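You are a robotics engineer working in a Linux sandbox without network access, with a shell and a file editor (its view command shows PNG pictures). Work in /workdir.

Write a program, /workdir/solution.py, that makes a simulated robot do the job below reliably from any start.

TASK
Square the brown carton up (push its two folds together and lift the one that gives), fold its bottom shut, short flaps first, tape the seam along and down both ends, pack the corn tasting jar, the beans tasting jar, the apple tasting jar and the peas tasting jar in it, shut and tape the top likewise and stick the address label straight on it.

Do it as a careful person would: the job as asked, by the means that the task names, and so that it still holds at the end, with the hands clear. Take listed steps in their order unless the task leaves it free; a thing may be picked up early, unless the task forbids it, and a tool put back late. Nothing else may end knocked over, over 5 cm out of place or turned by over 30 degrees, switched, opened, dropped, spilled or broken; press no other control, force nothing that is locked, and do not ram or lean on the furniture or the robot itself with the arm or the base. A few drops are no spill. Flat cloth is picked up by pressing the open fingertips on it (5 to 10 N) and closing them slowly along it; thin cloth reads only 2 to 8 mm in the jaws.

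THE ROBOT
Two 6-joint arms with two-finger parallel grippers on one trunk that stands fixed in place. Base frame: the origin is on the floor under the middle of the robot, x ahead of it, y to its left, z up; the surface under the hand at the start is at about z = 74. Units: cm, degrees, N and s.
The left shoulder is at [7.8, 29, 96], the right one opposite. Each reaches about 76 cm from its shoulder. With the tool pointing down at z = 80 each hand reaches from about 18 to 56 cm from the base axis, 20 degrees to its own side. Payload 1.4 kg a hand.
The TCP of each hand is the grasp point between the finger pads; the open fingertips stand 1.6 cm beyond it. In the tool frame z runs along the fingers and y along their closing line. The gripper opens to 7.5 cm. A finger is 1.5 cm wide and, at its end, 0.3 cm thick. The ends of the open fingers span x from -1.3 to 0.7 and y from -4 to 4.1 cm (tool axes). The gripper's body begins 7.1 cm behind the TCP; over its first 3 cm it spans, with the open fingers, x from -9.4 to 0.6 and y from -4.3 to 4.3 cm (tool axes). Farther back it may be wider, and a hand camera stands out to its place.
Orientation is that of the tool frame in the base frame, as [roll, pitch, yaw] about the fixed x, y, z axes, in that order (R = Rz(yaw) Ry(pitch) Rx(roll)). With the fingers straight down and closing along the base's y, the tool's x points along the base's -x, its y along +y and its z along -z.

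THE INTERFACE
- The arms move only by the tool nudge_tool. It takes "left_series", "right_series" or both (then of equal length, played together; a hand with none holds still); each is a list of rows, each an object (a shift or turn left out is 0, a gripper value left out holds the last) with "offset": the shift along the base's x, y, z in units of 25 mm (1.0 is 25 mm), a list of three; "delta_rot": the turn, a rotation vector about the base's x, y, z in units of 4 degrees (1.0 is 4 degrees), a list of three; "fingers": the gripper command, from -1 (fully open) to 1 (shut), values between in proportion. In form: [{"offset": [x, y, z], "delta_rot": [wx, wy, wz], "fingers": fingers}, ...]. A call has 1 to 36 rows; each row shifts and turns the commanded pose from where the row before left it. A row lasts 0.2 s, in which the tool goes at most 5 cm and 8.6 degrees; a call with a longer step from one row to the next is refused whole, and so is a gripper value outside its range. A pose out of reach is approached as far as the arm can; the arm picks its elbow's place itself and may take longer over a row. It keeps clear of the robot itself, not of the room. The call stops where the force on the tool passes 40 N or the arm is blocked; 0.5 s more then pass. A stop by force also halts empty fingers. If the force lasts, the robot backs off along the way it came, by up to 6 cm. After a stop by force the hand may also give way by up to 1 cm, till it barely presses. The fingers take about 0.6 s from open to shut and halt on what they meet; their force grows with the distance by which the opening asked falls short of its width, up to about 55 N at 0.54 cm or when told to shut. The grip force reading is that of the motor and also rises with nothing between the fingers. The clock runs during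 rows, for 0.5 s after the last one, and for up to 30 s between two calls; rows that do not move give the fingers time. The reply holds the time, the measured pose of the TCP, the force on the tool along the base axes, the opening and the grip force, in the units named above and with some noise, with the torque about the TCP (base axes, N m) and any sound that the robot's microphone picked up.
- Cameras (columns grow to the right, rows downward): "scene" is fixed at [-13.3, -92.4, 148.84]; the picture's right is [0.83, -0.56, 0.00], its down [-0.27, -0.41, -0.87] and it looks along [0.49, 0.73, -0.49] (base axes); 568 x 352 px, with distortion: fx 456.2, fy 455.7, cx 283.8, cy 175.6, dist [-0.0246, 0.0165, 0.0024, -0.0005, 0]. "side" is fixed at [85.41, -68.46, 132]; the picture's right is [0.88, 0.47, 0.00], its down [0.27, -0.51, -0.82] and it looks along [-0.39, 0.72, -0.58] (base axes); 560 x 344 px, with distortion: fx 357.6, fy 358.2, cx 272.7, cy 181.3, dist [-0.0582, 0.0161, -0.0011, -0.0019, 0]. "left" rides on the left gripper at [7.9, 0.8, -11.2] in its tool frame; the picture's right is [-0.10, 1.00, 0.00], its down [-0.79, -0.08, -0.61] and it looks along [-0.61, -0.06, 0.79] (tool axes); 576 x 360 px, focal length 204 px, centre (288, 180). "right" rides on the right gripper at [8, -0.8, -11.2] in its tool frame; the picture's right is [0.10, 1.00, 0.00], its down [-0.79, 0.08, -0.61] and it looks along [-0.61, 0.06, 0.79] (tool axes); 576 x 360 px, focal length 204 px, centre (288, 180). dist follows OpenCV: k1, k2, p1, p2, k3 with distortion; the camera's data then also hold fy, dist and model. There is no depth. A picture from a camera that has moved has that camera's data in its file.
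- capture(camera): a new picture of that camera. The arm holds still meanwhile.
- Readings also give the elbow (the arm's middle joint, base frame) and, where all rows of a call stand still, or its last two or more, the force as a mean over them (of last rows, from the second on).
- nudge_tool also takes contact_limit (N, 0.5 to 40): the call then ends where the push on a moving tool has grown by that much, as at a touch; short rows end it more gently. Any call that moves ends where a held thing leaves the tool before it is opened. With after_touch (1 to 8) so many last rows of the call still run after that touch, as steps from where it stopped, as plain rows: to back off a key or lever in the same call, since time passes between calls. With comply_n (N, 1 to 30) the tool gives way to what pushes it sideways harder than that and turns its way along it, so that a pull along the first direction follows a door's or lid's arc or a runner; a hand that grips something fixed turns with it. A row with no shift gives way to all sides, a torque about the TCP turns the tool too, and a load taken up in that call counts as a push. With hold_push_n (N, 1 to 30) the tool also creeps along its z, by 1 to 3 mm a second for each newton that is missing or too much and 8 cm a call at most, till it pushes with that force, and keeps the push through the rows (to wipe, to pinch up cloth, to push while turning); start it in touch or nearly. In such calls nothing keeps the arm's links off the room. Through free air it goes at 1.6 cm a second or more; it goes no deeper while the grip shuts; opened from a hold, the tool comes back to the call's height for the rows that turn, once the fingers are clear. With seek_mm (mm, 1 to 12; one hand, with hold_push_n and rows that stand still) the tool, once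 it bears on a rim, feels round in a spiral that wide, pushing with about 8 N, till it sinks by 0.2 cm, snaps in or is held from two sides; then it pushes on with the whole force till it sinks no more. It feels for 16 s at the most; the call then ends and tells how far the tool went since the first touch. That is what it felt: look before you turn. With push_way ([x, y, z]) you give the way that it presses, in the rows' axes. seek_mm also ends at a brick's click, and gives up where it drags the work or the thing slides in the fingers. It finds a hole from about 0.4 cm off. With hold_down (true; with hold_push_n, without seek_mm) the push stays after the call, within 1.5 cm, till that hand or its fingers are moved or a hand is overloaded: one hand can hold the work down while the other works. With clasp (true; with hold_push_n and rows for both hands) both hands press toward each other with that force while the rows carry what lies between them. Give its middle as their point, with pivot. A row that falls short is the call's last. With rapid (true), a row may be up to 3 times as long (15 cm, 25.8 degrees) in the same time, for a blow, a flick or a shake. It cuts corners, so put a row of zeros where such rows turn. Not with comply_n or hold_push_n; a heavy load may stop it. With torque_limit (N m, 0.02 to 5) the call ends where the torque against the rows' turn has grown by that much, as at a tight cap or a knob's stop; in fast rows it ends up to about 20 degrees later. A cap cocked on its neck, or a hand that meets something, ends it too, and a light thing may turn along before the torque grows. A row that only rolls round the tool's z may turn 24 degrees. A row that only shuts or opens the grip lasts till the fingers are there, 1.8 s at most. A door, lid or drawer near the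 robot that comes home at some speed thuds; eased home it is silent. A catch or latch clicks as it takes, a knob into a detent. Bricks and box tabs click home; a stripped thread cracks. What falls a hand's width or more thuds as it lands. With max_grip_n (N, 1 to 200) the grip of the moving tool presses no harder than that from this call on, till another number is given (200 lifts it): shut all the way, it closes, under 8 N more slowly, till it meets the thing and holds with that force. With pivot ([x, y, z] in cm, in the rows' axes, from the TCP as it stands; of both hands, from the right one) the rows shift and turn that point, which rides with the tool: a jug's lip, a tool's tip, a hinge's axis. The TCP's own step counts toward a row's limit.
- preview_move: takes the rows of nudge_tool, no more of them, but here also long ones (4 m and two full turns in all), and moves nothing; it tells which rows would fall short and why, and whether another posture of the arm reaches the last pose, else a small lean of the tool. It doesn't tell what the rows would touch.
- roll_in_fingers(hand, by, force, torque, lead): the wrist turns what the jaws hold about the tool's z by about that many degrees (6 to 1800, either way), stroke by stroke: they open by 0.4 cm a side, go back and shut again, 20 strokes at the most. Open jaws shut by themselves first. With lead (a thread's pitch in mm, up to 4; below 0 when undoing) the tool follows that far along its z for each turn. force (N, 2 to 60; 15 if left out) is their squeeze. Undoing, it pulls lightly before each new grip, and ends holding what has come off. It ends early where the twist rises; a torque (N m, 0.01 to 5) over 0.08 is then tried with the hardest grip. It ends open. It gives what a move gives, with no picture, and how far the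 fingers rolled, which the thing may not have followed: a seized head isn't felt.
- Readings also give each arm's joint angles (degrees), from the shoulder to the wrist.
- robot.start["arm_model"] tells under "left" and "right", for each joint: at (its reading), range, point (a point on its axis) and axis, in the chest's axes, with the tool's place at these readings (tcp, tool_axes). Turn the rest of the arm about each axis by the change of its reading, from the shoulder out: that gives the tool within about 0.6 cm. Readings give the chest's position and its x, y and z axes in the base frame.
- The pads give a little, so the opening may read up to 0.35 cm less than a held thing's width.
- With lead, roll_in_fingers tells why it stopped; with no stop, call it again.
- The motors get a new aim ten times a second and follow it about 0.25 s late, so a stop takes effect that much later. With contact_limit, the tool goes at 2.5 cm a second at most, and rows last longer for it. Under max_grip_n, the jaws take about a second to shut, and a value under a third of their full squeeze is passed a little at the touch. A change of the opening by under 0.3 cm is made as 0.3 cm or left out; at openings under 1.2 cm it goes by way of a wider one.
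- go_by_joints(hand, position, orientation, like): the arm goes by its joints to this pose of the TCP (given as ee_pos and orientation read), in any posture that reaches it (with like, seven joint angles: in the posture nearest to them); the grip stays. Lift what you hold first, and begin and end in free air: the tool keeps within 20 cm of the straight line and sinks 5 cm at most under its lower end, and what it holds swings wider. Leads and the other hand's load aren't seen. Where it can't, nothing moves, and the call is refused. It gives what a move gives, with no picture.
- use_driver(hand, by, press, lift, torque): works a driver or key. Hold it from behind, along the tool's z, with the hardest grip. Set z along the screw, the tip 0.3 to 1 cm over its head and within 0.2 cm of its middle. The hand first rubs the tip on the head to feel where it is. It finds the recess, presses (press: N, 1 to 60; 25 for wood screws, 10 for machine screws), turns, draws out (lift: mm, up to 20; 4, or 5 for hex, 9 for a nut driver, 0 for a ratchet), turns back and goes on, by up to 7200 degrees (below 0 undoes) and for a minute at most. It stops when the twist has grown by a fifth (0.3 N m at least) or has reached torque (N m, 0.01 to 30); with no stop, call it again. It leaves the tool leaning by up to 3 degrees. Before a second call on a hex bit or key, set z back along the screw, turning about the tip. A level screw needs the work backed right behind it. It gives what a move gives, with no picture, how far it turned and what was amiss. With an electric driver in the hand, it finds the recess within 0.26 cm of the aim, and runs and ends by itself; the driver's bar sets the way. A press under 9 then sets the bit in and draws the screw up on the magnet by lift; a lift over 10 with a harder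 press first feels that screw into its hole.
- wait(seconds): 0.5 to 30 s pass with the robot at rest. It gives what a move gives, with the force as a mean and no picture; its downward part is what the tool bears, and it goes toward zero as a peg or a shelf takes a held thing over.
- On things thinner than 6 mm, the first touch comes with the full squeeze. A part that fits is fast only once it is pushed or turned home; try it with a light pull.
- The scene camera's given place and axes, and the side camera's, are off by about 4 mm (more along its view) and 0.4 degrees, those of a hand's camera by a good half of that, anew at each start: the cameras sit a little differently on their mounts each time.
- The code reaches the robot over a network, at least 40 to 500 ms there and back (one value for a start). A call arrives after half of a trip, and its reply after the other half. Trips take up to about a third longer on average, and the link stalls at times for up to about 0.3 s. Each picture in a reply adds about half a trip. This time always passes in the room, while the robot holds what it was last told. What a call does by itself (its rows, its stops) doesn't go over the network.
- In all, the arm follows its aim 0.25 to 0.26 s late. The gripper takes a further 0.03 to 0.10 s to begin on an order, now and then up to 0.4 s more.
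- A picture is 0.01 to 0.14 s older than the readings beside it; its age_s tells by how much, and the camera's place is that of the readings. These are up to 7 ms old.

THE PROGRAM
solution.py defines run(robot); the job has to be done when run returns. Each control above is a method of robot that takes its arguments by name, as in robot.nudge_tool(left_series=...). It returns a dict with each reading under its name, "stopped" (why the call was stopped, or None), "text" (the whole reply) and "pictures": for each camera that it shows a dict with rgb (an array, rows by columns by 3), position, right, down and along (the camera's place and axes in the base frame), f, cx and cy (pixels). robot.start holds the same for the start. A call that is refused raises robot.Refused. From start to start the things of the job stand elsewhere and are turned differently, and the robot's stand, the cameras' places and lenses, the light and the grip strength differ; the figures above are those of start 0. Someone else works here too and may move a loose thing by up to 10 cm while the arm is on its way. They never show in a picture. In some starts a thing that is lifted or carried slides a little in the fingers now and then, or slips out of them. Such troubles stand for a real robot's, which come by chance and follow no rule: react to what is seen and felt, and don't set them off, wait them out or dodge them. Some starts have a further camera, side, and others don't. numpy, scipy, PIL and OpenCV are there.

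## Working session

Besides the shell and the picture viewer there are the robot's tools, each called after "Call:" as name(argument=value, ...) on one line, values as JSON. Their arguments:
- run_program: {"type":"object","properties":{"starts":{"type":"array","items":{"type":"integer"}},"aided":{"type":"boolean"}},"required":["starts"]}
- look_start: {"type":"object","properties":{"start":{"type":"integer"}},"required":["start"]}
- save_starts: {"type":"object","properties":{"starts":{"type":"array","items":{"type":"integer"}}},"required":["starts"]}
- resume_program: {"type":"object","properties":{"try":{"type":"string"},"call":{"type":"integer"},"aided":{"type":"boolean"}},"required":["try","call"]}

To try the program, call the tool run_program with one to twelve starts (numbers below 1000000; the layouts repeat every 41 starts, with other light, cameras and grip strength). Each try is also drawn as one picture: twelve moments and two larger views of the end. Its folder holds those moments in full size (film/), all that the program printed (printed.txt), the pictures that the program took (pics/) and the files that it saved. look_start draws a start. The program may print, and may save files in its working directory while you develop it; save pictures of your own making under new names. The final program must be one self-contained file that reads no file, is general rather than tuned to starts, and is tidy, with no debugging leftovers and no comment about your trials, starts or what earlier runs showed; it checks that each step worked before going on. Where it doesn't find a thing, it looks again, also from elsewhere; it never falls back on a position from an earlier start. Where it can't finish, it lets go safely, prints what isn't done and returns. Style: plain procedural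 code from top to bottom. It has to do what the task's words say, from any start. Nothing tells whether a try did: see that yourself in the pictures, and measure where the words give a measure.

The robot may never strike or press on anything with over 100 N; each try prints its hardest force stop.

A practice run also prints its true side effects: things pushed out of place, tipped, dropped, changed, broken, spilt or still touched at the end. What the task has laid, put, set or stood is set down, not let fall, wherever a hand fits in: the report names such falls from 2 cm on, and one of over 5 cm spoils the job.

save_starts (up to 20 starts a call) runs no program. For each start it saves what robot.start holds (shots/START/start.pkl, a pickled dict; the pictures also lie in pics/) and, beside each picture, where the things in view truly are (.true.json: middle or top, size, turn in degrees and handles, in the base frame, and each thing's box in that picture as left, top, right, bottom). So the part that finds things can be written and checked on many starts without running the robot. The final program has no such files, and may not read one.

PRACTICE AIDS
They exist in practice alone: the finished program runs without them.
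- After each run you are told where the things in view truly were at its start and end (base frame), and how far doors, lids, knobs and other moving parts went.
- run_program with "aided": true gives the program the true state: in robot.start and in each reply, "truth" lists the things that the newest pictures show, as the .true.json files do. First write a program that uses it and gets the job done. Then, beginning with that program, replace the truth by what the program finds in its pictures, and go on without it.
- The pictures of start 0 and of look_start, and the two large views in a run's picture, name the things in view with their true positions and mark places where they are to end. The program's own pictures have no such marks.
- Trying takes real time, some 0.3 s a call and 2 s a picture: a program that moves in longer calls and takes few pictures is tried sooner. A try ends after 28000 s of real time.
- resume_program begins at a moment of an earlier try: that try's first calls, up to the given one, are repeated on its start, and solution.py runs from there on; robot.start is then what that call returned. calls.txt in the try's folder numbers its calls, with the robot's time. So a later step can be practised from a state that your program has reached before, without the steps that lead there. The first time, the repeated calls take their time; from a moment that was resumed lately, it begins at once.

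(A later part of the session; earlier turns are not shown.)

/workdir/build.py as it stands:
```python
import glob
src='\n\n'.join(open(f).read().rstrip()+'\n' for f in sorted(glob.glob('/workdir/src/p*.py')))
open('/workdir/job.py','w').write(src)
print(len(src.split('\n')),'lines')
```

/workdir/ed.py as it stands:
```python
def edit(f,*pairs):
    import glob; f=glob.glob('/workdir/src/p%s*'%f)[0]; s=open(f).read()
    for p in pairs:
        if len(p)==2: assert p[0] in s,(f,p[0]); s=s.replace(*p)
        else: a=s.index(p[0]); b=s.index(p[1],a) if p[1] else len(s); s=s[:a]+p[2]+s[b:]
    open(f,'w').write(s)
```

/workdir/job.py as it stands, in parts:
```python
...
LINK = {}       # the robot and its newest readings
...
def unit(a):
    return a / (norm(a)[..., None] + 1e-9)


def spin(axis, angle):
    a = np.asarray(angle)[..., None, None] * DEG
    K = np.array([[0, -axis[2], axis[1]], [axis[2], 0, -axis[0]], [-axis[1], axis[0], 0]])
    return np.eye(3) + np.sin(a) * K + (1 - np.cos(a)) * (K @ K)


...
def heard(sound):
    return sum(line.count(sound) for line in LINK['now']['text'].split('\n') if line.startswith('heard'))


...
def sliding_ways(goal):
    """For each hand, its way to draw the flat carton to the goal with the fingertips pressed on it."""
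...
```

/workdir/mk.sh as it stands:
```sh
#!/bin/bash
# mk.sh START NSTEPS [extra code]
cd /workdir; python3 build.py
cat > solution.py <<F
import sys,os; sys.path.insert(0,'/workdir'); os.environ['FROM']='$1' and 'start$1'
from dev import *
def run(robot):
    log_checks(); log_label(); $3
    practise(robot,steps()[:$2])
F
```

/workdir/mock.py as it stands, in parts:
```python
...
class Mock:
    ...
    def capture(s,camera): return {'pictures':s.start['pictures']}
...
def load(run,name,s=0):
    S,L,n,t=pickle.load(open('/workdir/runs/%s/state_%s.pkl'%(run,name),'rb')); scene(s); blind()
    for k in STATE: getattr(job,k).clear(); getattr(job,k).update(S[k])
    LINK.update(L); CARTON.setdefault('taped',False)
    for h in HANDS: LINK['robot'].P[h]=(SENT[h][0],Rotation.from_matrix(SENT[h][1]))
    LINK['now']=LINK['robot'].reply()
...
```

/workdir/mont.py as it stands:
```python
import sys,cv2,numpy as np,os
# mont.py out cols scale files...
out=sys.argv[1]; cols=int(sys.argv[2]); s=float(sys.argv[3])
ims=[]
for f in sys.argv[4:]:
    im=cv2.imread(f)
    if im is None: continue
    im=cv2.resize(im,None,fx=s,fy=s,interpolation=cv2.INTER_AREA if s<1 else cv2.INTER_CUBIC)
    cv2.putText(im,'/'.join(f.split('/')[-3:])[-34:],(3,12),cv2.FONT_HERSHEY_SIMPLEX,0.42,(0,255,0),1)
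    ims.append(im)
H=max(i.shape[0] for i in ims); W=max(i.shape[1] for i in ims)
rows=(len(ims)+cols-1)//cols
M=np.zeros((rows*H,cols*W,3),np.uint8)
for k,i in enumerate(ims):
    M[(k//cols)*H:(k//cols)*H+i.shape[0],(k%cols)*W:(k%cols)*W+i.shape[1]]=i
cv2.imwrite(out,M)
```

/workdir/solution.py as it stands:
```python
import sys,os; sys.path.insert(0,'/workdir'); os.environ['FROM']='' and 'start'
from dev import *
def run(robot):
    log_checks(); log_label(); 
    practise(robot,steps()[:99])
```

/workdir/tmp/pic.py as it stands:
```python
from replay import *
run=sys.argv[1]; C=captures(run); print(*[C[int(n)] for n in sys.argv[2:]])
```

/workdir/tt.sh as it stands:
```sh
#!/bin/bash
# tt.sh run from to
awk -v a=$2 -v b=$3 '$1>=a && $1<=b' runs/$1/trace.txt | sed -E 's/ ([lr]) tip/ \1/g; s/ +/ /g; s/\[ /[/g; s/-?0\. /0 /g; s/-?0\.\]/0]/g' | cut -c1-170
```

```bash
cd /workdir; ./tt.sh 140_start178 46 130 | grep -v "travel" | cut -c1-200 | head -70; sed -n '/== folded2/,$p' runs/140_start177/log.txt | cut -c1-200
```

```text
53 settle flat carton 3 [41.4 -22.2 -86.7] 0.40
55 slide_flat l[37.5 -8.7 75.9] d[-0.1 -0.3 0.3] F[0 0 1] T[0 0 0] w0.0 r[38.8 -31.5 75.6] d[0.1 -0.1 0 ] F[0 0 1] T[0 0 0] w0.0
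56 slide_flat l[36.4 -9.8 75.5] d[0.2 0 -0.1] F[1 0 0] T[0 -0.1 0 ] w0.0 r[34.4 -32.6 75.5] d[0.1 0.1 -0.1] F[2 0 -1] T[0 0 0] w0.0
57 slide_flat l[36.4 -9.9 81.1] d[0.1 -0.1 0.2] F[2 -3 -1] T[0 0 0] w0.0 r[34.1 -32.5 80.8] d[-0.1 0.2 -0.1] F[2 0 -1] T[0 0 0] w0.0
60 settle flat carton 3 [39.6 -23.4 -92. ] 0.39
67 settle flat carton 3 [39.6 -23.4 -92. ] 0.37
69 slide_flat l[37.1 -9.4 75.8] d[0.1 -0.1 0.2] F[-1 2 2] T[0 0 0] w0.0 r[36.2 -32.3 75.7] d[-0.1 0 0.1] F[0 0 1] T[0 0 0] w0.0
70 slide_flat l[36.4 -9.6 75.7] d[0.1 0.2 0.1] F[1 -3 0] T[0 0 0] w0.0 r[34.1 -32.6 75.6] d[-0.1 0.1 0 ] F[0 0 0] T[0 0 0] w0.0
71 slide_flat l[36.4 -9.7 80.9] d[0.1 0 0 ] F[0 0 -2] T[0 0 0] w0.0 r[34.3 -32.7 80.9] d[0.1 -0.1 0 ] F[1 0 -2] T[0 0 0] w0.0
74 settle flat carton 3 [39.4 -23.6 -92.3] 0.39
81 settle flat carton 3 [39.3 -23.4 -92.3] 0.37
83 slide_flat l[37. -9.5 75.7] d[0.1 -0.1 0.2] F[0 1 1] T[0 0 0] w0.0 r[36. -32.2 75.6] d[0 0.2 0 ] F[-1 0 1] T[0 0 0] w0.0
84 slide_flat l[36.4 -9.6 75.5] d[0.2 0.2 -0.1] F[1 -1 -1] T[0.1 0 0 ] w0.0 r[34.5 -32.5 75.5] d[0.3 0.2 -0.1] F[1 0 0] T[0 0 0] w0.0
85 slide_flat l[36.2 -9.6 80.7] d[0 0.2 -0.2] F[-2 2 0] T[0 0 0] w0.0 r[34.2 -32.5 80.7] d[-0.1 0.2 -0.2] F[0 0 0] T[0 0 0] w0.0
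88 settle flat carton 3 [39.2 -23.5 -92.3] 0.39
95 settle flat carton 3 [39.1 -23.6 -92.9] 0.37
97 slide_flat l[37.1 -9.6 75.8] d[0.3 -0.1 0.2] F[0 0 1] T[0 0 0] w0.0 r[35.7 -32.2 75.7] d[-0.1 0.2 0.1] F[-1 1 1] T[0 0 0] w0.0
98 slide_flat l[36.4 -9.7 75.7] d[0.2 0.1 0.1] F[-1 0 0] T[0 0 0] w0.0 r[34.3 -32.4 75.6] d[0.1 0.3 0 ] F[1 0 -2] T[0 0 0] w0.0
99 slide_flat l[36.2 -10 80.9] d[0 -0.2 0 ] F[0 0 0] T[0 0 0] w0.0 r[34.3 -32.4 80.9] d[0.1 0.3 0 ] F[-1 0 -1] T[0 0 0] w0.0
102 settle flat carton 3 [39.1 -23.5 -92.2] 0.39
111 settle flat carton 3 [39.1 -23.4 -92.9] 0.36
111 settle flat carton 3 [38.9 -23.5 -91.9] 0.36
111 settle flat carton 3 [39.2 -20.6 -92.8] 0.24
111 settle flat carton 3 [38.9 -27.8 -93. ] 0.23
113 slide_flat l[36.6 -9.2 76.2] d[0 0.3 0.6] F[0 0 2] T[0.1 0 0 ] w0.0 r[36. -32.1 75.2] d[0.3 0.3 -0.4] F[-2 0 1] T[0 0 0] w0.0
114 slide_flat l[36.5 -9.5 75.9] d[0.3 0.3 0.3] F[-1 2 0] T[0 0 0] w0.0 r[34.4 -32.4 75.4] d[0.1 0.3 -0.2] F[0 0 -1] T[0 0 0] w0.0
115 slide_flat l[36.3 -9.7 81.1] d[0.1 0.1 0.2] F[-1 2 1] T[0 0 0] w0.0 r[34.2 -32.3 80.8] d[0 0.4 -0.1] F[2 0 -1] T[0 0 0] w0.0
118 settle flat carton 3 [39. -23.6 -92.6] 0.37
125 settle flat carton 3 [38.9 -23.6 -92.4] 0.37
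127 slide_flat l[36.6 -9.2 76.2] d[-0.1 0.2 0.6] F[0 0 1] T[0 0 0] w0.0 r[35.5 -32.5 75.7] d[-0.1 -0.1 0.1] F[-1 0 1] T[0 0 0] w0.0
128 slide_flat l[36.2 -9.4 75.6] d[0 0.4 0 ] F[0 0 -1] T[0 0 0] w0.0 r[34.4 -32.4 75.6] d[0.2 0.3 0 ] F[-1 0 0] T[0 0 0] w0.0
129 slide_flat l[36.3 -9.6 80.9] d[0 0.2 0 ] F[0 1 -1] T[0 0 0] w0.0 r[34.3 -32.4 81. ] d[0 0.3 0.1] F[0 0 0] T[0 0 0] w0.0
== folded2 n597 t1079
see 0.42 n603 t1085 est 41.5 -11.3 y-31 s90 85 53 85 53 | true d0.4 0.0 0.0 r0 0 0 s89 87 52 87 52
see 0.42 n612 t1101 est 44.3 -8.3 y14 s90 87 50 85 49 | true d0.5 0.1 0.0 r0 0 0 s89 87 51 87 52
see 0.43 n625 t1118 est 44.3 -8.3 y13 s89 86 50 87 55 | true d0.5 0.1 0.0 r0 0 0 s89 87 51 87 52
inhand 628 0.49 [-0.5 -0.   1. ] True
inhand 630 0.38 [-1.   0.2  2.9] True
see 0.35 n634 t1132 est 44.1 -8.3 y13 s94 91 93 88 90 | true d0.7 0.1 0.0 r0 0 0 s89 90 90 90 90
  NOTE 655 heard: snap, rip
  NOTE 656 heard: rip, snap, rip
  NOTE 658 heard: snap
inhand 662 0.46 [-1.1  0.2  2.3] True
inhand 664 0.42 [-1.   0.3  4.6] True
see 0.47 n674 t1232 est 44.2 -8.3 y13 s89 90 90 90 90 | true d0.6 0.1 0.0 r0 0 0 s89 90 90 90 90
shown [1.47 1.42 1.43 1.37 1.3  1.25]
shown [-0.05  0.15  0.88  1.41  1.47  1.44]
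see 0.45 n678 t1235 est 44.2 -8.3 y13 s89 90 90 90 90 | true d0.6 0.1 0.0 r0 0 0 s89 90 90 90 90
shown [1.47 1.61 1.55 1.47 1.39 1.37]
shown [-0.06  0.09  0.75  1.37  1.47  1.46]
see 0.45 n682 t1239 est 44.3 -8.2 y13 s89 90 90 90 90 | true d0.5 0.0 0.0 r0 0 0 s89 90 90 90 90
shown [1.56 1.61 1.55 1.46 1.39 1.37]
shown [0.29 0.39 1.04 1.35 1.47 1.46]
see 0.40 n686 t1239 est 44.2 -8.0 y13 s90 90 101 89 81 | true d0.6 -0.2 0.0 r0 0 0 s89 90 90 90 90
see 0.41 n703 t1266 est 44.2 -7.9 y14 s90 93 107 92 73 | true d0.6 -0.3 0.0 r0 0 0 s89 90 90 90 90
inhand 706 0.28 [ 1.  4. 15.] False
inhand 709 0.28 [ 1.2  3.8 13.5] False
inhand 711 0.33 [ 1.5  3.5 10.9] False
see 0.39 n734 t1321 est 44.1 -8.0 y14 s89 86 64 85 71 | true d0.7 -0.2 0.0 r0 0 0 s89 90 90 90 90
inhand 737 0.50 [-0.4 -0.1  1.1] True
inhand 739 0.49 [-0.3 -0.1  0.6] True
see 0.32 n743 t1336 est 44.6 -8.2 y13 s90 90 88 90 88 | true d0.2 -0.0 0.0 r0 0 0 s89 90 90 90 90
  NOTE 763 heard: rip, rip, snap, rip
  NOTE 766 heard: snap
inhand 770 0.46 [-0.4 -0.1  1.3] True
inhand 772 0.47 [-0.5 -0.1  3.9] True
see 0.47 n781 t1428 est 44.1 -8.3 y13 s88 90 90 90 90 | true d0.7 0.1 0.0 r0 0 0 s89 90 90 90 90
shown [1.48 1.42 1.42 1.37 1.33 1.24]
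shown [1.41 1.37 1.43 1.4  1.41 1.47]
== taped2 n782 t1431
label n796 exp [43.2 -5.1 91.4] 13.9 seen [43.6 -5.4 12.9] 0.59 true [44.0, -5.2, 91.0] 12.0 [89.5, 92.6] 796
see 0.42 n796 t1457 est 44.2 -8.3 y13 s89 90 90 90 90 | true d0.6 0.1 0.0 r0 0 0 s89 90 90 90 90
see 0.42 n816 t1519 est 44.3 -8.2 y13 s87 90 90 90 90 | true d0.4 0.1 0.0 r0 0 0 s89 90 90 90 90
label n816 exp [43.5 -5.  83.4] 13.9 seen [43.8 -4.8 13.5] 0.57 true [44.2, -4.8, 83.5] 14.0 [83.4, 83.5] 816
== labelled n817 t1522
```

```bash
cd /workdir; cat src/p8*.py
```

```text
# ---------------------------------------------------------------- taping

ROLLER = np.array([14.2, -5.05, 76.9])      # the middle of the gun's roller, as the gun lies
GUN_BALLS = np.array([level(3.9 * X + Y + 2.8 * heading(a), 76.9) for a in range(0, 360, 60)] + [(9, -3.5, 76.9), (13, -3, 76.9)])
HANDLE = np.array([-9.85, -1.85, 76.6]) + CUBE * [5.35, 1.1, 1.6]       # the corners of its red handle
END = 11.05                                 # from the carton's middle to the roller's, when that is on a short wall


def frame_of(name):
    return level(PLACE[name], 0), spin(Z, PLACE[name][2])


def gun_in_hand(slid=None):
    """The gun's frame in the tool's, when it has slid along and turned about the tool's axes since it was taken."""
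    slid = HELD['right']['slid'] if slid is None else slid
    (offset, turn), swung = HELD['right']['taken'], Rotation.from_rotvec(slid[3:], degrees=True).as_matrix()
    return slid[:3] + swung @ offset, swung @ turn


def holding_gun(origin, axes, force=(0, 0, 0), at=None):
    """The waypoint that puts the gun's frame there."""
    offset, turn = gun_in_hand()
    return way(origin - axes @ turn.T @ offset, axes @ turn.T, 0, force, at)


def gun_frame(w, slid=None):
    offset, turn = gun_in_hand(slid)
    return w.p + w.R @ offset, w.R @ turn


def see_gun():
    """Measures how the gun sits in the fingers: by its edges, or by its red handle if it has slid far; False then."""
    def overlap(slid):
        origin, axes = gun_frame(now, slid)
        hull = cv2.convexHull(project(view, origin + HANDLE @ axes.T).astype(np.float32))
        common = cv2.intersectConvexConvex(hull, red)[0]
        return common / (cv2.contourArea(hull) + cv2.contourArea(red) - common)

    held, now = HELD.pop('right'), here('right')
    view, HELD['right'] = look('right'), held
    mask = view['tone'][..., 1] - LINK['wood']['right'][1] > 1
    blobs = cv2.findContours(mask.astype(np.uint8), cv2.RETR_EXTERNAL, cv2.CHAIN_APPROX_SIMPLE)[0]
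    need(blobs, 'the tape gun is not seen in the hand')
    red = cv2.convexHull(max(blobs, key=cv2.contourArea)).astype(np.float32)
    slid = fit([view], lambda x: placed(KINDS['gun'].shape, *gun_frame(now, x)), held['slid'], [0.4, 0.1, 0.4, 0.7, 4, 0.7])[0]
    if overlap(slid) < 0.6:
        guesses = np.array(list(product(np.arange(-3, 3.1, 0.5), [0], np.arange(-1, 4.1, 0.5), [0], range(-12, 90, 3), [0])))
        slid = max(guesses, key=lambda x: overlap(x) - 0.02 * norm(x[:3]))
    held['slid'], (offset, turn) = slid, gun_in_hand(slid)
    held['balls'][:, :3] = offset + GUN_BALLS @ turn.T
    return abs(slid[4]) < 7 and norm(slid[:3]) < 1.5


def gun_grip():
    """The hand above and at the gun's handle; to pick up a dropped gun it may lean otherwise than for taping."""
    def plan(lean):
        at = way(origin + axes @ [-6, -1.85, 76.1], axes @ tool(0, lean), 4.9)
        return [shifted(at, 9 * Z), at]

    (origin, axes), leans = frame_of('gun'), range(-10, 51, 10) if 'gun home' in PLACE else [30]
    return plan(*choose('right', plan, product(leans), solids('gun', 'table'), lambda lean: abs(lean - 30) / 60)[0])


def take_gun():
    for _ in range(3):
        above, at = approach('right', gun_grip, lambda hand: look_again('gun', hand))
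        if gets_to('right', shifted(at, 2.2 * Z), 1):
            go('right', at, step=0.5)
            if 1.4 < set_jaws('right', 0, 5, max_grip_n=200) < 3:
                break
            set_jaws('right', at.gap)
        go('right', above, step=1.5)
    else:
        need(False, 'the tape gun is not gripped')
    origin, axes = frame_of('gun')
    hold('right', at, 4.1, origin + axes @ [3.5, 0, 76.9], origin + GUN_BALLS @ axes.T, 2.9)
    HELD['right'].update(taken=((origin - at.p) @ at.R, at.R.T @ axes), slid=np.zeros(6))
    PLACE.setdefault('gun home', PLACE['gun'])
    del SOLID['gun']
    go('right', shifted(above, gap=0), step=1.2)


def carry_gun(goal):
    """Takes the gun to the waypoint; it must sit in the fingers before and after as it was taken."""
    if see_gun():
        travel('right', goal, step=3)
        if see_gun():
            return
    raise Slip('the tape gun has slid in the fingers')


def put_gun_back():
    """A gun that has swung down in the fingers is set on its nose and lowered round that in a loose grip."""
    def nose_down(angle):
        turn = spin(axes[:, 1], angle)
        return holding_gun(nose + turn @ (origin - nose), turn @ axes)._replace(R=axes @ HELD['right']['taken'][1].T)

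    PLACE['gun'] = PLACE['gun home']
    origin, axes = frame_of('gun')
    nose = origin + axes @ level(ROLLER, TABLE)
    see_gun()
    travel('right', shifted(nose_down(HELD['right']['slid'][4]), 9 * Z), step=3)
    see_gun()
    swung = max(0, HELD['right']['slid'][4])
    first, touching, *lowered, down = map(nose_down, np.r_[6 + 1.5 * swung, np.linspace(0.8 * swung, 0, 4)])
    go('right', first, step=1.5)
    go('right', touching, step=0.35, turn=1)
    if swung > 4:
        set_jaws('right', 0, max_grip_n=12)
    go('right', *lowered, down, way(down.p, down.R, 0, -2.5 * Z, level(PLACE['gun'], 77)), step=0.35, turn=1)
    del HELD['right']
    AIM['right'] = down
    set_jaws('right', 5.5, max_grip_n=200)
    note('gun', PLACE.pop('gun home'))
    go('right', shifted(AIM['right'], 9 * Z), step=2)


def carton_top():
    return carton_frame()[0] + (HINGE[1] + 0.18) * Z


def rolling_way(ahead, up, lean, forward=0, down=0):
    """The gun's roller over the seam, so far ahead of and above the middle of the top, pushing forward and down."""
    yaw = CARTON['state'][2]
    roller, axes = carton_top() + ahead * heading(yaw) + up * Z, spin(Z, yaw) @ spin(Y, 90 - lean) @ spin(X, 90)
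    return holding_gun(roller - axes @ ROLLER, axes, forward * heading(yaw) - down * Z, roller)


def roll(*spots, step=0.4):
    """Moves the roller through these spots and returns how far ahead and how high it has got."""
    go('right', *[rolling_way(*spot) for spot in spots], step=step, turn=5 * step)
    origin, axes = gun_frame(here('right'))
    return ((origin + axes @ ROLLER - carton_top()) @ carton_frame()[1])[::2]


def steadying_ways(spots, skews, forward, gun_ways):
    """The left hand's way down to press on the top against the gun, a finger on each side of one of these spots."""
    def plan(ahead, aside, skew, lean):
        R, spot = tool(yaw + skew, lean), carton_top() + carton_frame()[1] @ [ahead, aside, 0]
        gap = 3 if aside else 4.7 / np.cos(skew * DEG)
        w = way(spot - R @ [0.6, 0, 1.6], R, gap, forward * heading(yaw) - 26 * Z, spot)
        return [shifted(w, 6.5 * Z), shifted(w, Z)] + [w] * len(gun_ways)

    yaw, options = CARTON['state'][2], [spot + grip for spot in spots for grip in product(skews, range(20, 66, 5))]
    grip, _ = choose('left', plan, options, others(), lambda ahead, aside, skew, lean: (abs(ahead) + lean / 10) / 10,
                     near=[carton_boxes(np.r_[CARTON['state'][:4], [90] * 4])], other=gun_ways[:1] * 2 + gun_ways)
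    return plan(*grip)[:3]


def stop_steadying():
    pressing = AIM['left']
    if pressing.push.any():
        go('left', shifted(pressing, 0.7 * Z), shifted(pressing, Z - 3 * pressing.R[:, 2]), step=1.2)
    park('left')


def tape_wall(wall, first, last, force):
    """Rolls along an end wall from one (height, lean) to another, pressing harder till the tape is heard to unroll."""
    down = np.sign(force)
    for force in force + down * np.array([0, 2, 4]):
        roll((wall, *first), (wall, *first, 0.75 * force))
        ahead, _ = roll((wall, first[0] - down / 2, first[1], force, down), (wall, *last, force, down))
        if heard('rip') and abs(ahead - wall) < 1.5:
            return ahead, force
        roll((wall, *last), (1.15 * wall, *last), (1.15 * wall, *first), step=0.8)
    need(False, 'the tape does not stick to an end of the carton')


def tape_far_end():
    """Sticks the tape on the far wall and rolls it up and over the rim; returns how far ahead that wall is felt."""
    roll((END + 2.5, -1, 28), (END + 2, -5.7, 19), step=1.5)
    wall, force = tape_wall(END, (-5.7, 17), (-1.3, 24), -6.5)
    for up in np.arange(-0.9, 1.6, 0.35):
        ahead, height = roll((END, up, 25, 0.8 * force, -1))
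        if wall - ahead > 0.3:
            break
    over = height + 1.8 - np.sqrt(1.44 - (1.2 - np.clip(wall - ahead, 0, 1.2)) ** 2)
    for lift in (0.2, 0.6, 1.0):
        if roll((wall - 1, over + lift, 26, -3), (wall - 2.3, over + lift, 26, -2, 6))[0] < wall - 1.3:
            return wall
    need(False, 'the tape gun does not get over the carton\'s rim')


def tape_near_end(wall):
    """Rolls the tape over the near rim and down the wall, and tips the gun till its blade cuts."""
    over = roll((wall + 3, 1.2, 51, -1.5, 9))[1]
    roll((wall + 1.6, over, 51, -1.5, 6))
    over = np.clip(over, 0.5, 1.7)
    wall, force = tape_wall(wall, (over - 3, 51), (over - 7.3, 49), 8.5)
    for lean in range(44, 25, -3):
        roll((wall, over - 7.2, lean, 0.9 * force, 1))
        if heard('snap'):
            roll((wall, over - 7, lean), (wall - 2.5, over - 7, lean - 4), (wall - 2.5, 2, 28), step=1)
            return
    need(False, 'the tape is not cut')


def run_tape():
    first = [rolling_way(END + 2.5, 3.5, 33), rolling_way(END, -5, 17, -8), rolling_way(5, 1.2, 24, 0, 14)]
    steady = approach('left', lambda: steadying_ways(product((-3, -4.5, -6), [0]), range(-50, 1, 10), 3, first), see_from_here)
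    go('left', *steady[1:], step=0.5)
    note_carton(np.r_[CARTON['state'][:4], [90] * 4])
    carry_gun(rolling_way(END + 2.5, 3.5, 33))
    see_from_here(None, 2)
    wall = tape_far_end() - 2 * END
    roll((7.5, 1.2, 25, -1.5, 11), (5, 1.2, 24, -1.5, 14))
    stop_steadying()
    roll((-4, 1.2, 36, -1.5, 14), (-6, 1.2, 51, -1.5, 9))
    last = [rolling_way(-6, 1.2, 51), rolling_way(-END, -5, 51, 8), rolling_way(-END, -5, 30, 8)]
    steady = steadying_ways(product((1, 3, 5), (2, 3.5)), range(-80, 1, 10), -3, last)
    travel('left', steady[0])
    go('left', steady[1], step=1.5)
    go('left', steady[2], step=0.35)
    tape_near_end(wall)
    CARTON['taped'] = True
    note_carton(np.r_[CARTON['state'][:4], [90] * 4])
    stop_steadying()


def tape_shown(views, start, end, out):
    """How much more orange than the card beside it each stretch of this line is, on the face that looks out so.

    A stretch that no view shows gets NaN.
    """
    origin, axes = carton_top(), carton_frame()[1]
    points = origin + (np.linspace(start, end, 6)[:, None] + np.outer([-0.6, 0, 0.6, -5.6, -4.8, 4.8, 5.6], Y)) @ axes.T
    shown = np.full(6, np.nan)
    for view in views:
        pixels = project(view, points)
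        seen = (sample(view['clear'], pixels) > 990) & (unit(view['at'] - points) @ axes @ out > 0.2)
        orange = sample(view['tone'], pixels)[..., 1:].sum(-1)
        if seen[:, 3:].sum() > 3:
            shown = np.fmax(shown, np.where(seen, orange, np.nan)[:, :3].min(1) - np.median(orange[:, 3:][seen[:, 3:]]))
    return shown


def seam_is_taped():
    """Whether the tape shows along the top and down the near end; the far end is heard to stick."""
    views = []
    for back, turn in ((9.85, -15), (0, 15), (5, -45)):
        views += [glance('right', carton_top() - back * heading(CARTON['state'][2]), 22, turn)] + fixed_views()
        see_carton('right', 0.7, 0, views)
        shown = np.r_[tape_shown(views, -8 * X, 8 * X, Z), tape_shown(views, (-9.85, 0, -1.2), (-9.85, 0, -3), -X)]
        if (shown > 0.5).all():
            break
    return not (shown < 0.5).any()


def taping_place():
    """The right wrist only gets round both ends of the carton if that stands just so."""
    radius, turn = (43.5, -20.5) if CARTON['stance'] == 'on legs' else (44.3, -14.5)
    return clear_place(radius, 30, turn, carton_top() * Z + [(14.3, 0, -3.5), (18.2, 0, 5.5), (1.5, 8.8, -4)])


def regain_gun():
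    """After a slip: takes the left hand off the carton, and picks the gun up if it has fallen."""
    if 'right' in HELD and reading('right', 'grip_width') < 1.4:
        axes = gun_frame(here('right'))[1]
        note('gun', level(dropped(), bearing(axes[:, 0] - axes[:, 1] * axes[2, 0])))
    if AIM['left'].push.any():
        go('left', shifted(AIM['left'], 6.5 * Z), step=1.2)
    if not CARTON['taped']:
        note_carton(folded([LEFT, RIGHT], 55))
    park('left')
    if 'right' not in HELD:
        glance('right', level(PLACE['gun'], TABLE), 32)
        look_again('gun', 'right')
        take_gun()


def tape_seam():
    for _ in range(6):
        try:
            if 'gun home' in PLACE:
                regain_gun()
            else:
                shift_carton(taping_place())
                take_gun()
                run_tape()
            put_gun_back()
        except Slip:
            continue
        if CARTON['taped']:
            if seam_is_taped():
                return
            note_carton(folded([LEFT, RIGHT], 75), CARTON['stance'])
            see_from_here('right', [3, 15, 3, 15])
    need(False, 'the seam is not taped')
```

```bash
cd /workdir; ./tt.sh 140_start177 640 660 | cut -c1-200; ./tt.sh 140_start177 755 767 | cut -c1-200; grep -c "snap" runs/140_*/log.txt runs/135_*/log.txt; ./py mont.py tmp/a.png 2 1.1 $(./py tmp/pic.py 140_start177 672 676 779 814); grep -h "snap" runs/140_*/log.txt runs/135_*/log.txt | grep rip
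```

```text
640 roll r[48.7 -4.6 102.9] d[-0.1 -0.1 -0.1] F[3 0 -2] T[0 -0.5 0 ] w2.2
641 roll r[46.8 -5.1 103.6] d[0.1 0 -0.3] F[3 0 3] T[-0.1 -0.6 0 ] w2.2
642 roll r[43.3 -5.8 104. ] d[0.1 0.1 -0.6] F[2 0 9] T[-0.1 -0.9 0 ] w2.2
643 run_tape l[41.4 -8.7 89.6] d[-0.4 0.4 -0.8] F[-1 1 -3] T[-0.1 -0.1 0.1] w5.0
644 travel l[32.9 27.4 96.1] d[0 0 0] F[2 0 1] T[0 0 0] w5.0
646 roll r[24.2 -10.6 99.6] d[-0.1 0 -0.3] F[1 1 4] T[0.1 -1. 0 ] w2.2
647 travel l[46.3 -4.4 90.2] d[-0.2 0.2 0 ] F[-3 2 0] T[0 0 0] w3.0
648 run_tape l[46.4 -4.5 84.7] d[-0.1 0.1 0 ] F[2 -2 1] T[0 0 0] w3.0
649 run_tape l[45.4 -4.1 82.7] d[-1. 0.5 -1. ] F[-1 2 31] T[0.1 -0.3 0 ] w3.0
650 roll r[22.8 -10.9 99.7] d[0 0 -0.3] F[1 0 4] T[0.1 -1. 0 ] w2.2
651 roll r[21.5 -11.3 99.6] d[0 -0.1 -0.2] F[0 0 2] T[-0.1 -0.6 -0.1] w2.2
652 roll r[21. -11.8 96.9] d[1. -0.2 0.2] F[-1 1 -4] T[0 0.2 0 ] w2.2
653 roll r[22.7 -11.5 94.3] d[2.2 -0.1 1.3] F[0 0 2] T[0.1 -0.6 0 ] w2.2
654 roll r[18.1 -12. 96.3] d[-0.3 0 -0.4] F[1 0 -4] T[-0.1 0.3 0 ] w2.2
655 roll r[20 -11.8 96.2] d[0.1 -0.1 -0.5] F[-6 -2 -3] T[-0.4 1.3 -0.1] w2.2
656 roll r[20.5 -11.6 92.5] d[0 -0.1 -0.4] F[-8 -2 -3] T[-0.4 1.5 -0.1] w2.2
657 roll r[21.7 -11.3 93.6] d[0.1 -0.1 -0.4] F[-9 1 -5] T[-0.3 1.4 -0.1] w2.2
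658 roll r[22.6 -11.1 94.2] d[0.1 -0.1 -0.5] F[-8 -2 -5] T[-0.4 1.3 -0.1] w2.2
659 roll r[24.1 -10.7 104.4] d[0 -0.1 -0.5] F[-2 2 -6] T[-0.1 0.2 0 ] w2.2
660 run_tape l[46.4 -4.6 90 ] d[-0.1 0 -0.2] F[-2 2 -1] T[0 0 0] w3.0
756 roll r[25.1 -10.4 99.5] d[-0.2 0.1 0 ] F[1 0 4] T[0.1 -0.9 0 ] w2.2
757 travel l[46.8 -4.2 90.1] d[-0.1 0.3 -0.1] F[-3 3 -1] T[0 0 0] w3.0
758 run_tape l[46.8 -4.4 84.8] d[-0.2 0.2 0.1] F[1 0 1] T[0 0 0] w3.0
759 run_tape l[45.6 -3.8 82.7] d[-1.2 0.7 -1. ] F[-2 3 30] T[0.2 -0.3 0 ] w3.0
760 roll r[23.3 -10.9 99.6] d[-0.1 0.1 0 ] F[2 0 4] T[0.1 -0.8 0 ] w2.2
761 roll r[21.4 -11.3 98.4] d[-0.5 0 -0.9] F[0 -1 -3] T[0 0.2 0 ] w2.2
762 roll r[20.5 -11.7 96.1] d[0.1 0 -0.2] F[-5 0 -5] T[-0.3 1. 0 ] w2.2
763 roll r[20.9 -11.5 92.4] d[-0.1 0 -0.2] F[-4 -2 -5] T[-0.2 1.2 0.1] w2.2
764 roll r[22.2 -11.3 93.4] d[0.1 0 -0.2] F[-6 -1 -2] T[-0.3 1.2 0 ] w2.2
765 roll r[22.8 -11.1 93.9] d[-0.1 0 -0.3] F[-6 -1 -4] T[-0.2 1.1 0 ] w2.2
766 roll r[23.6 -10.9 94.5] d[-0.1 -0.1 -0.2] F[-9 -2 -3] T[-0.5 1.1 -0.4] w2.2
767 roll r[24.3 -10.8 104. ] d[-0.1 -0.1 -0.3] F[-1 0 -5] T[0 0.2 0 ] w2.2
runs/140_start118/log.txt:3
runs/140_start129/log.txt:3
runs/140_start165/log.txt:3
runs/140_start169/log.txt:1
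runs/140_start172/log.txt:3
runs/140_start173/log.txt:3
runs/140_start176/log.txt:3
runs/140_start177/log.txt:6
runs/140_start178/log.txt:3
runs/140_start179/log.txt:1
runs/135_start101/log.txt:3
runs/135_start116/log.txt:3
runs/135_start118/log.txt:0
runs/135_start119/log.txt:5
runs/135_start125/log.txt:1
runs/135_start127/log.txt:6
runs/135_start129/log.txt:0
runs/135_start130/log.txt:3
runs/135_start134/log.txt:3
runs/135_start161/log.txt:3
  NOTE 641 heard: rip, snap, rip
  NOTE 620 heard: rip, rip, snap, rip
  NOTE 616 heard: rip, rip, snap, rip
  NOTE 654 heard: rip, rip, snap, rip
  NOTE 610 heard: rip, snap, rip
  NOTE 604 heard: rip, snap, rip
  NOTE 655 heard: snap, rip
  NOTE 656 heard: rip, snap, rip
  NOTE 763 heard: rip, rip, snap, rip
  NOTE 711 heard: rip, snap, rip
  NOTE 591 heard: rip, snap, rip
  NOTE 554 heard: rip, snap, rip
  NOTE 566 heard: snap, rip
  NOTE 638 heard: rip, rip, snap, rip
  NOTE 655 heard: snap, rip
  NOTE 656 heard: rip, snap, rip
  NOTE 734 heard: rip, snap, rip
  NOTE 588 heard: rip, snap, rip
  NOTE 607 heard: rip, snap, rip
  NOTE 534 heard: rip, snap, rip
```

View /workdir/tmp/a.png

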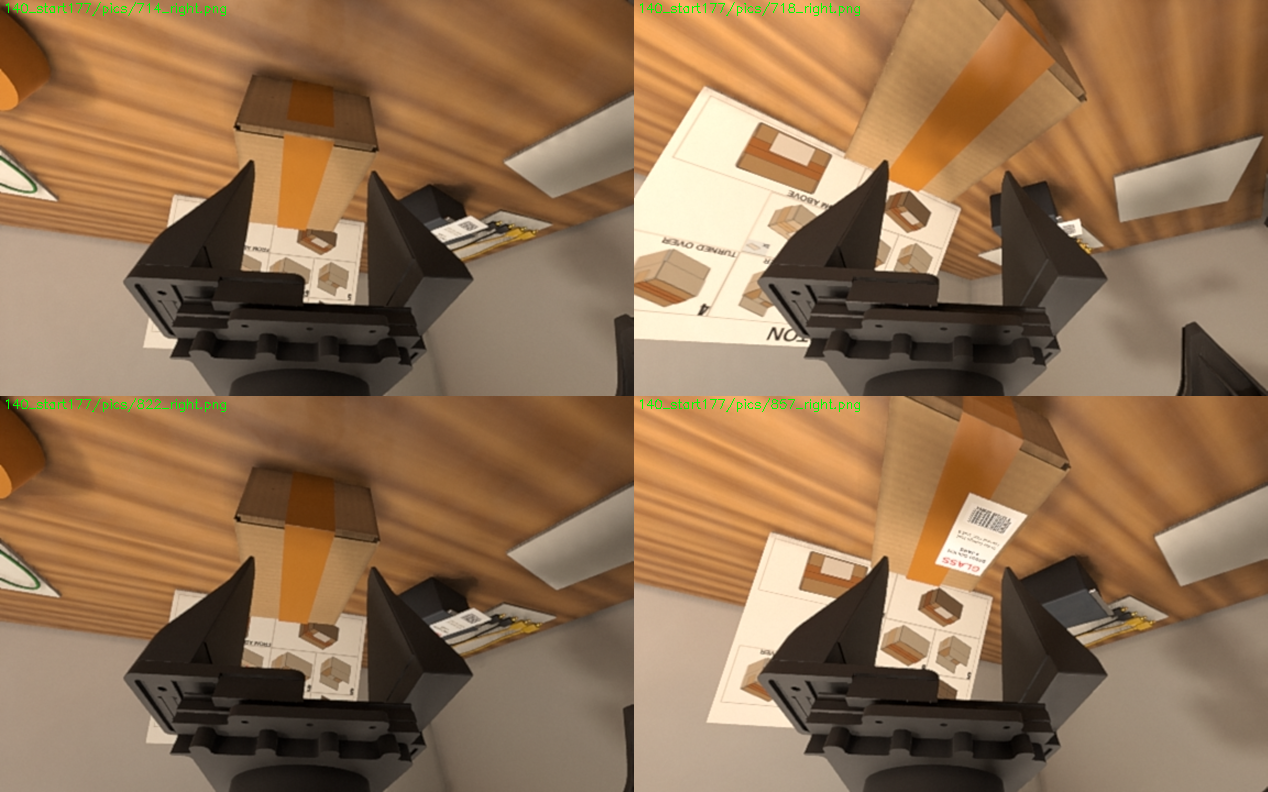

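```bash
cd /workdir; ls runs/140_start178 runs/140_start178/film | head -40; ls runs/140_start178/pics | tail -5; ./py - <<'E'
import json,glob
f=sorted(glob.glob('runs/140_start178/pics/*.json'))[-3:]
print(f)
for x in f:
    d=json.load(open(x)); print(x, list(d.keys()) if isinstance(d,dict) else [t['name'] for t in d])
E
grep -n "heard" runs/140_start178/log.txt; ./tt.sh 140_start178 326 333 | cut -c1-160;  ./tt.sh 140_start178 706 715 | cut -c1-160; cat runs/140_start178/printed.txt | tail -3
```

```text
runs/140_start178:
calls.txt
film
film.png
log.txt
looks.pkl
pics
printed.txt
solution.py
state_apple.pkl
state_beans.pkl
state_corn.pkl
state_folded.pkl
state_folded2.pkl
state_found.pkl
state_labelled.pkl
state_peas.pkl
state_short.pkl
state_short2.pkl
state_squared.pkl
state_stood.pkl
state_taped.pkl
state_taped2.pkl
state_tipped.pkl
state_turned.pkl
trace.txt

runs/140_start178/film:
00_0s.png
01_133s.png
02_257s.png
03_438s.png
04_577s.png
05_731s.png
06_830s.png
07_904s.png
08_955s.png
09_1040s.png
10_1135s.png
11_1220s.png
798_right.png
799_scene.json
799_scene.png
800_side.json
800_side.png
['runs/140_start178/pics/798_right.json', 'runs/140_start178/pics/799_scene.json', 'runs/140_start178/pics/800_side.json']
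runs/140_start178/pics/798_right.json ['position', 'right', 'down', 'along', 'f', 'cx', 'cy', 'age_s']
runs/140_start178/pics/799_scene.json ['position', 'right', 'down', 'along', 'f', 'cx', 'cy', 'fy', 'dist', 'model', 'age_s']
runs/140_start178/pics/800_side.json ['position', 'right', 'down', 'along', 'f', 'cx', 'cy', 'fy', 'dist', 'model', 'age_s']
22:  NOTE 332 heard: snap
70:  NOTE 711 heard: rip, snap, rip
71:  NOTE 714 heard: snap
326 run_tape l[46.1 -5.8 89.4] d[-0.6 -0.7 -1. ] F[-4 2 32] T[0.1 -0.4 0.1] w2.9
327 roll r[24. -9.5 105.9] d[0.4 -0.1 0.2] F[1 0 4] T[0 -0.8 -0.1] w2.2
328 roll r[22.5 -9.6 105.8] d[0.2 0.1 0.1] F[2 0 2] T[-0.1 -0.4 -0.1] w2.2
329 roll r[20.9 -10 102.7] d[0.2 -0.1 0 ] F[-6 -1 -5] T[-0.2 1. 0 ] w2.2
330 roll r[21.4 -9.9 99. ] d[0.2 0 0.2] F[-6 -2 -3] T[-0.2 1.2 0 ] w2.2
331 roll r[22.4 -9.8 100.1] d[0.2 -0.1 0.2] F[-4 0 -4] T[-0.1 1.1 0 ] w2.2
332 roll r[23.2 -9.7 100.6] d[0.2 -0.1 0.2] F[-8 0 -5] T[-0.2 1.1 0 ] w2.2
333 roll r[25. -9.4 110.4] d[0.5 -0.1 0.1] F[-1 0 -6] T[0 0.2 0 ] w2.2
706 run_tape l[46.4 -4.4 85.1] d[0 -0.1 0.4] F[2 -1 1] T[0 0.1 0 ] w3.0
707 run_tape l[45.4 -4. 82.8] d[-0.9 0.2 -0.9] F[-2 4 32] T[0.1 -0.1 0 ] w3.0
708 roll r[23.2 -11.5 99.1] d[-0.4 0.2 -0.2] F[1 0 4] T[0.1 -0.9 0 ] w2.2
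709 roll r[21.5 -11.9 99. ] d[-0.7 0.2 -0.2] F[-2 0 0] T[-0.2 0.2 0 ] w2.2
710 roll r[20.5 -12.6 95.7] d[-0.2 0 -0.5] F[-6 0 -4] T[-0.4 1. 0 ] w2.2
711 roll r[20.8 -12.4 91.9] d[-0.4 0 -0.4] F[-5 -3 -3] T[-0.4 1.2 0 ] w2.2
712 roll r[22. -12.2 93. ] d[0 0 -0.5] F[-7 -1 -3] T[-0.3 1.1 0 ] w2.2
713 roll r[22.8 -11.9 93.5] d[-0.1 0 -0.6] F[-6 0 -5] T[-0.4 1.1 0 ] w2.2
714 roll r[23.6 -11.7 94.1] d[-0.1 0 -0.4] F[-8 -1 -2] T[-0.4 1.1 -0.3] w2.2
715 roll r[23.9 -11.5 103.6] d[-0.4 0 -0.5] F[0 1 -5] T[0 0.2 0 ] w2.2
done
```

```bash
cd /workdir; for d in runs/135_* runs/140_*; do n=$(grep -c slide_flat $d/trace.txt); if [ $n -gt 0 ]; then echo $d $((n/3)); grep -E "slide_flat|settle flat" $d/trace.txt | grep -B1 -A3 -m1 slide_flat | sed -E 's/ d\[[^]]*\] F\[[^]]*\] T\[[^]]*\] w...//g' | tr -s ' ' | tr '\n' '|' | cut -c1-330; echo; fi; done
```

```text
runs/135_start101 1
53 settle flat carton 3 [ 37.2 -31.1 -99.5] 0.44|55 slide_flat l tip[ 41.3 -17.9 75.8] r tip[ 37.6 -40.4 75.7]|56 slide_flat l tip[ 39.1 -10.4 75.6] r tip[ 37.1 -33.3 75.5]|57 slide_flat l tip[ 39.1 -10.3 80.8] r tip[ 37.1 -33.3 80.8]|60 settle flat carton 3 [ 36.1 -24.6 -95.9] 0.39|

runs/135_start116 2
53 settle flat carton 3 [ 48.6 -29.8 -17.8] 0.39|55 slide_flat l tip[ 35.8 -23.7 75.9] r tip[ 60.1 -36.5 75.7]|56 slide_flat l tip[ 41.9 -12.6 75.4] r tip[ 48.8 -39. 75.7]|57 slide_flat l tip[ 41.8 -12.5 80.7] r tip[ 48.7 -39. 80.9]|60 settle flat carton 3 [ 46.4 -26.5 -63.8] 0.38|

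runs/135_start118 1
53 settle flat carton 3 [53.2 -7.5 14.5] 0.42|55 slide_flat l tip[38.9 -9.1 75.9] r tip[ 63.8 -13.1 75.8]|57 slide_flat l tip[37.3 -1.6 75.6] r tip[ 42.8 -25.8 75.7]|58 slide_flat l tip[37.4 -1.5 80.8] r tip[ 42.6 -25.9 80.8]|61 settle flat carton 3 [ 43.9 -14.2 -51.1] 0.43|

runs/135_start119 1
53 settle flat carton 3 [ 47.8 -26.7 -105.7] 0.42|55 slide_flat l tip[ 48.6 -11.9 75.8] r tip[ 42.5 -34.2 75.7]|56 slide_flat l tip[ 42.5 -15.6 75.6] r tip[ 40.2 -38.6 75.6]|57 slide_flat l tip[ 42.4 -15.7 80.7] r tip[ 40.1 -38.6 80.8]|60 settle flat carton 3 [ 44.8 -29.8 -97.2] 0.39|

runs/135_start127 1
53 settle flat carton 3 [ 48.8 -14.9 -88.5] 0.47|55 slide_flat l tip[45.5 -1. 75.9] r tip[ 45.9 -27.8 75.7]|56 slide_flat l tip[41.7 3.6 75.5] r tip[ 44.2 -23.4 75.5]|57 slide_flat l tip[41.8 3.6 80.8] r tip[ 44.1 -23.3 80.8]|60 settle flat carton 3 [ 46.3 -10.5 -84.8] 0.47|

runs/135_start129 2
53 settle flat carton 3 [ 31.5 -8.6 -127.7] 0.44|55 slide_flat l tip[41.4 1.2 75.6] r tip[ 25. -20. 75.6]|56 slide_flat l tip[43.4 -3.3 75.4] r tip[ 28. -25.5 75.6]|57 slide_flat l tip[43.7 -3.6 80.7] r tip[ 28. -25.6 80.7]|60 settle flat carton 3 [ 33.9 -13.2 -125.7] 0.43|

runs/135_start130 1
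53 settle flat carton 3 [ 41.7 -14.5 -77.1] 0.40|55 slide_flat l tip[40.6 -0.6 75.7] r tip[ 46.6 -26.6 75.7]|56 slide_flat l tip[40.2 -1.6 75.5] r tip[ 47.2 -27.7 75.6]|57 slide_flat l tip[40.3 -1.9 80.8] r tip[ 47.2 -27.8 80.8]|60 settle flat carton 3 [ 41.9 -15.2 -75.4] 0.40|

runs/135_start134 1
53 settle flat carton 3 [ 37.4 -18.1 -52.6] 0.38|55 slide_flat l tip[30.3 -5.9 75.8] r tip[ 42.8 -30.2 75.9]|56 slide_flat l tip[35.7 -2.6 75.5] r tip[ 42.5 -29.3 75.6]|57 slide_flat l tip[35.6 -2.6 80.8] r tip[ 42.6 -29.2 80.9]|60 settle flat carton 3 [ 39.3 -16.3 -67.4] 0.41|

runs/135_start161 1
53 settle flat carton 3 [ 45.9 -20. -80.9] 0.50|55 slide_flat l tip[40.6 -6.9 75.8] r tip[ 45. -33.3 75.8]|56 slide_flat l tip[42.3 -7.6 75.4] r tip[ 39.9 -34.6 75.5]|57 slide_flat l tip[42.3 -7.7 80.8] r tip[ 39.8 -34.6 80.8]|60 settle flat carton 3 [ 44.8 -22.1 -97.5] 0.48|

runs/140_start118 1
53 settle flat carton 3 [53.2 -7.5 14.4] 0.42|55 slide_flat l tip[38.8 -9.1 75.9] r tip[ 63.9 -13.1 75.9]|57 slide_flat l tip[37.5 -1.6 75.7] r tip[ 42.6 -25.7 75.7]|58 slide_flat l tip[37.5 -1.5 81. ] r tip[ 42.7 -26.1 80.9]|61 settle flat carton 3 [ 43.9 -14.2 -52.1] 0.43|

runs/140_start129 1
53 settle flat carton 3 [ 31.4 -8.7 -127.7] 0.38|55 slide_flat l tip[37.5 4.2 75.6] r tip[ 24.9 -19.9 75.8]|56 slide_flat l tip[37.2 0.1 75.5] r tip[ 30.4 -26.5 75.6]|57 slide_flat l tip[37.2 0. 80.7] r tip[ 30.2 -26.5 80.7]|60 settle flat carton 3 [ 33.7 -13.6 -114.9] 0.39|

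runs/140_start165 1
53 settle flat carton 3 [ 38. -33.3 -57.3] 0.46|55 slide_flat l tip[ 31.8 -20.4 75.9] r tip[ 46.9 -42.9 76. ]|56 slide_flat l tip[ 42.5 -13.9 75.6] r tip[ 44.8 -41. 75.5]|57 slide_flat l tip[ 42.6 -14. 81. ] r tip[ 45.1 -40.9 80.7]|60 settle flat carton 3 [ 40.9 -28.7 -87.8] 0.44|

runs/140_start169 2
53 settle flat carton 3 [ 52.2 -23.6 -101.3] 0.46|55 slide_flat l tip[ 56.6 -10.5 75.8] r tip[ 46.7 -35.8 76. ]|56 slide_flat l tip[ 51.6 -11. 75.6] r tip[ 39.6 -35.6 75.5]|57 slide_flat l tip[ 51.6 -11.2 80.8] r tip[ 39.7 -35.6 80.9]|60 settle flat carton 3 [ 49.2 -25. -117.1] 0.37|

runs/140_start172 1
53 settle flat carton 3 [ 50. -17.2 -65.4] 0.45|55 slide_flat l tip[41.4 -5.7 75.8] r tip[ 57.3 -28.1 75.7]|56 slide_flat l tip[37.5 -4.7 75.7] r tip[ 53.4 -27. 75.6]|57 slide_flat l tip[37.3 -4.6 80.8] r tip[ 53.4 -27. 80.7]|60 settle flat carton 3 [ 47.3 -16.3 -66.9] 0.43|

runs/140_start177 1
53 settle flat carton 3 [ 31.6 -5.7 -92.8] 0.37|55 slide_flat l tip[29. 8.2 75.8] r tip[ 33. -18.7 75.8]|56 slide_flat l tip[32.2 4.2 75.6] r tip[ 34.8 -22.9 75.5]|57 slide_flat l tip[32.1 4.3 80.9] r tip[ 34.8 -22.9 80.8]|60 settle flat carton 3 [ 33.9 -9.7 -96.6] 0.40|

runs/140_start178 7
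53 settle flat carton 3 [ 41.4 -22.2 -86.7] 0.40|55 slide_flat l tip[37.5 -8.7 75.9] r tip[ 38.8 -31.5 75.6]|56 slide_flat l tip[36.4 -9.8 75.5] r tip[ 34.4 -32.6 75.5]|57 slide_flat l tip[36.4 -9.9 81.1] r tip[ 34.1 -32.5 80.8]|60 settle flat carton 3 [ 39.6 -23.4 -92. ] 0.39|

runs/140_start179 1
53 settle flat carton 3 [ 43.5 -19.3 -57.9] 0.46|55 slide_flat l tip[37.7 -6.7 75.8] r tip[ 52.1 -29.2 75.8]|56 slide_flat l tip[39.7 -0.7 75.4] r tip[ 51.2 -25. 75.5]|57 slide_flat l tip[39.6 -0.6 80.7] r tip[ 51.4 -25. 80.7]|60 settle flat carton 3 [ 43.9 -14.8 -65.4] 0.46|
```

```bash
cd /workdir; cp -r src tmp/src_140; ./py - <<'E'
from ed import edit
edit(5,("def sliding_ways(goal):","def sliding_ways(goal, drag):"),("-7 * Z + 2.3 * unit(tip - last)","-7 * Z + drag * unit(tip - last)"),
("def slide_flat(goal):\n    ways = sliding_ways(goal)","def slide_flat(goal, drag):\n    ways = sliding_ways(goal, drag)"),
("""    for gain in [0.5] + [1.2] * 15:
""","""    for gain, drag in [(0.5, 3), (1.2, 5)] + [(1.2, 8)] * 16:
"""),("            slide_flat(goal)\n","            slide_flat(goal, drag)\n"))
edit('a',("spin(Z, x[3]) @ spin(Y, x[4]))","spin(Z, x[3]) @ spin(Y, x[4]) @ spin(X, x[5]))"),
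("np.r_[middle, yaw, slope], [0.5, 0.5, 0.3 * loose, 4, 3 * loose])","np.r_[middle, yaw, slope, 0], [0.5, 0.5, 0.5 * loose, 4, 5 * loose, 6 * loose])"))
E
cat >> dev.py <<'E'
def fine_wall():
    r0=job.roll
    def roll(*a,**k):
        if len(a)==2 and len(a[1])==5 and a[1][3]>0 and abs(a[1][1]-a[0][1])>3:
            r0(a[0])
            for s in np.linspace(a[0],a[1],8)[1:]:
                r=r0(tuple(s)); print('fine',r.round(1),[l for l in LINK['now']['text'].split('\n') if 'heard' in l])
                if heard('snap'): [LINK['robot'].capture(camera=c) for c in ('scene','right')]
            LINK['now']['text']+='\nheard: rip'
            return r
        return r0(*a,**k)
    job.roll=roll
E
./mk.sh 178 99 "fine_wall()"; grep "==" runs/140_start178/log.txt | tail -4
```

```text
2360 lines
== short2 n591 t914
== folded2 n639 t991
== taped2 n730 t1136
== labelled n766 t1219
```

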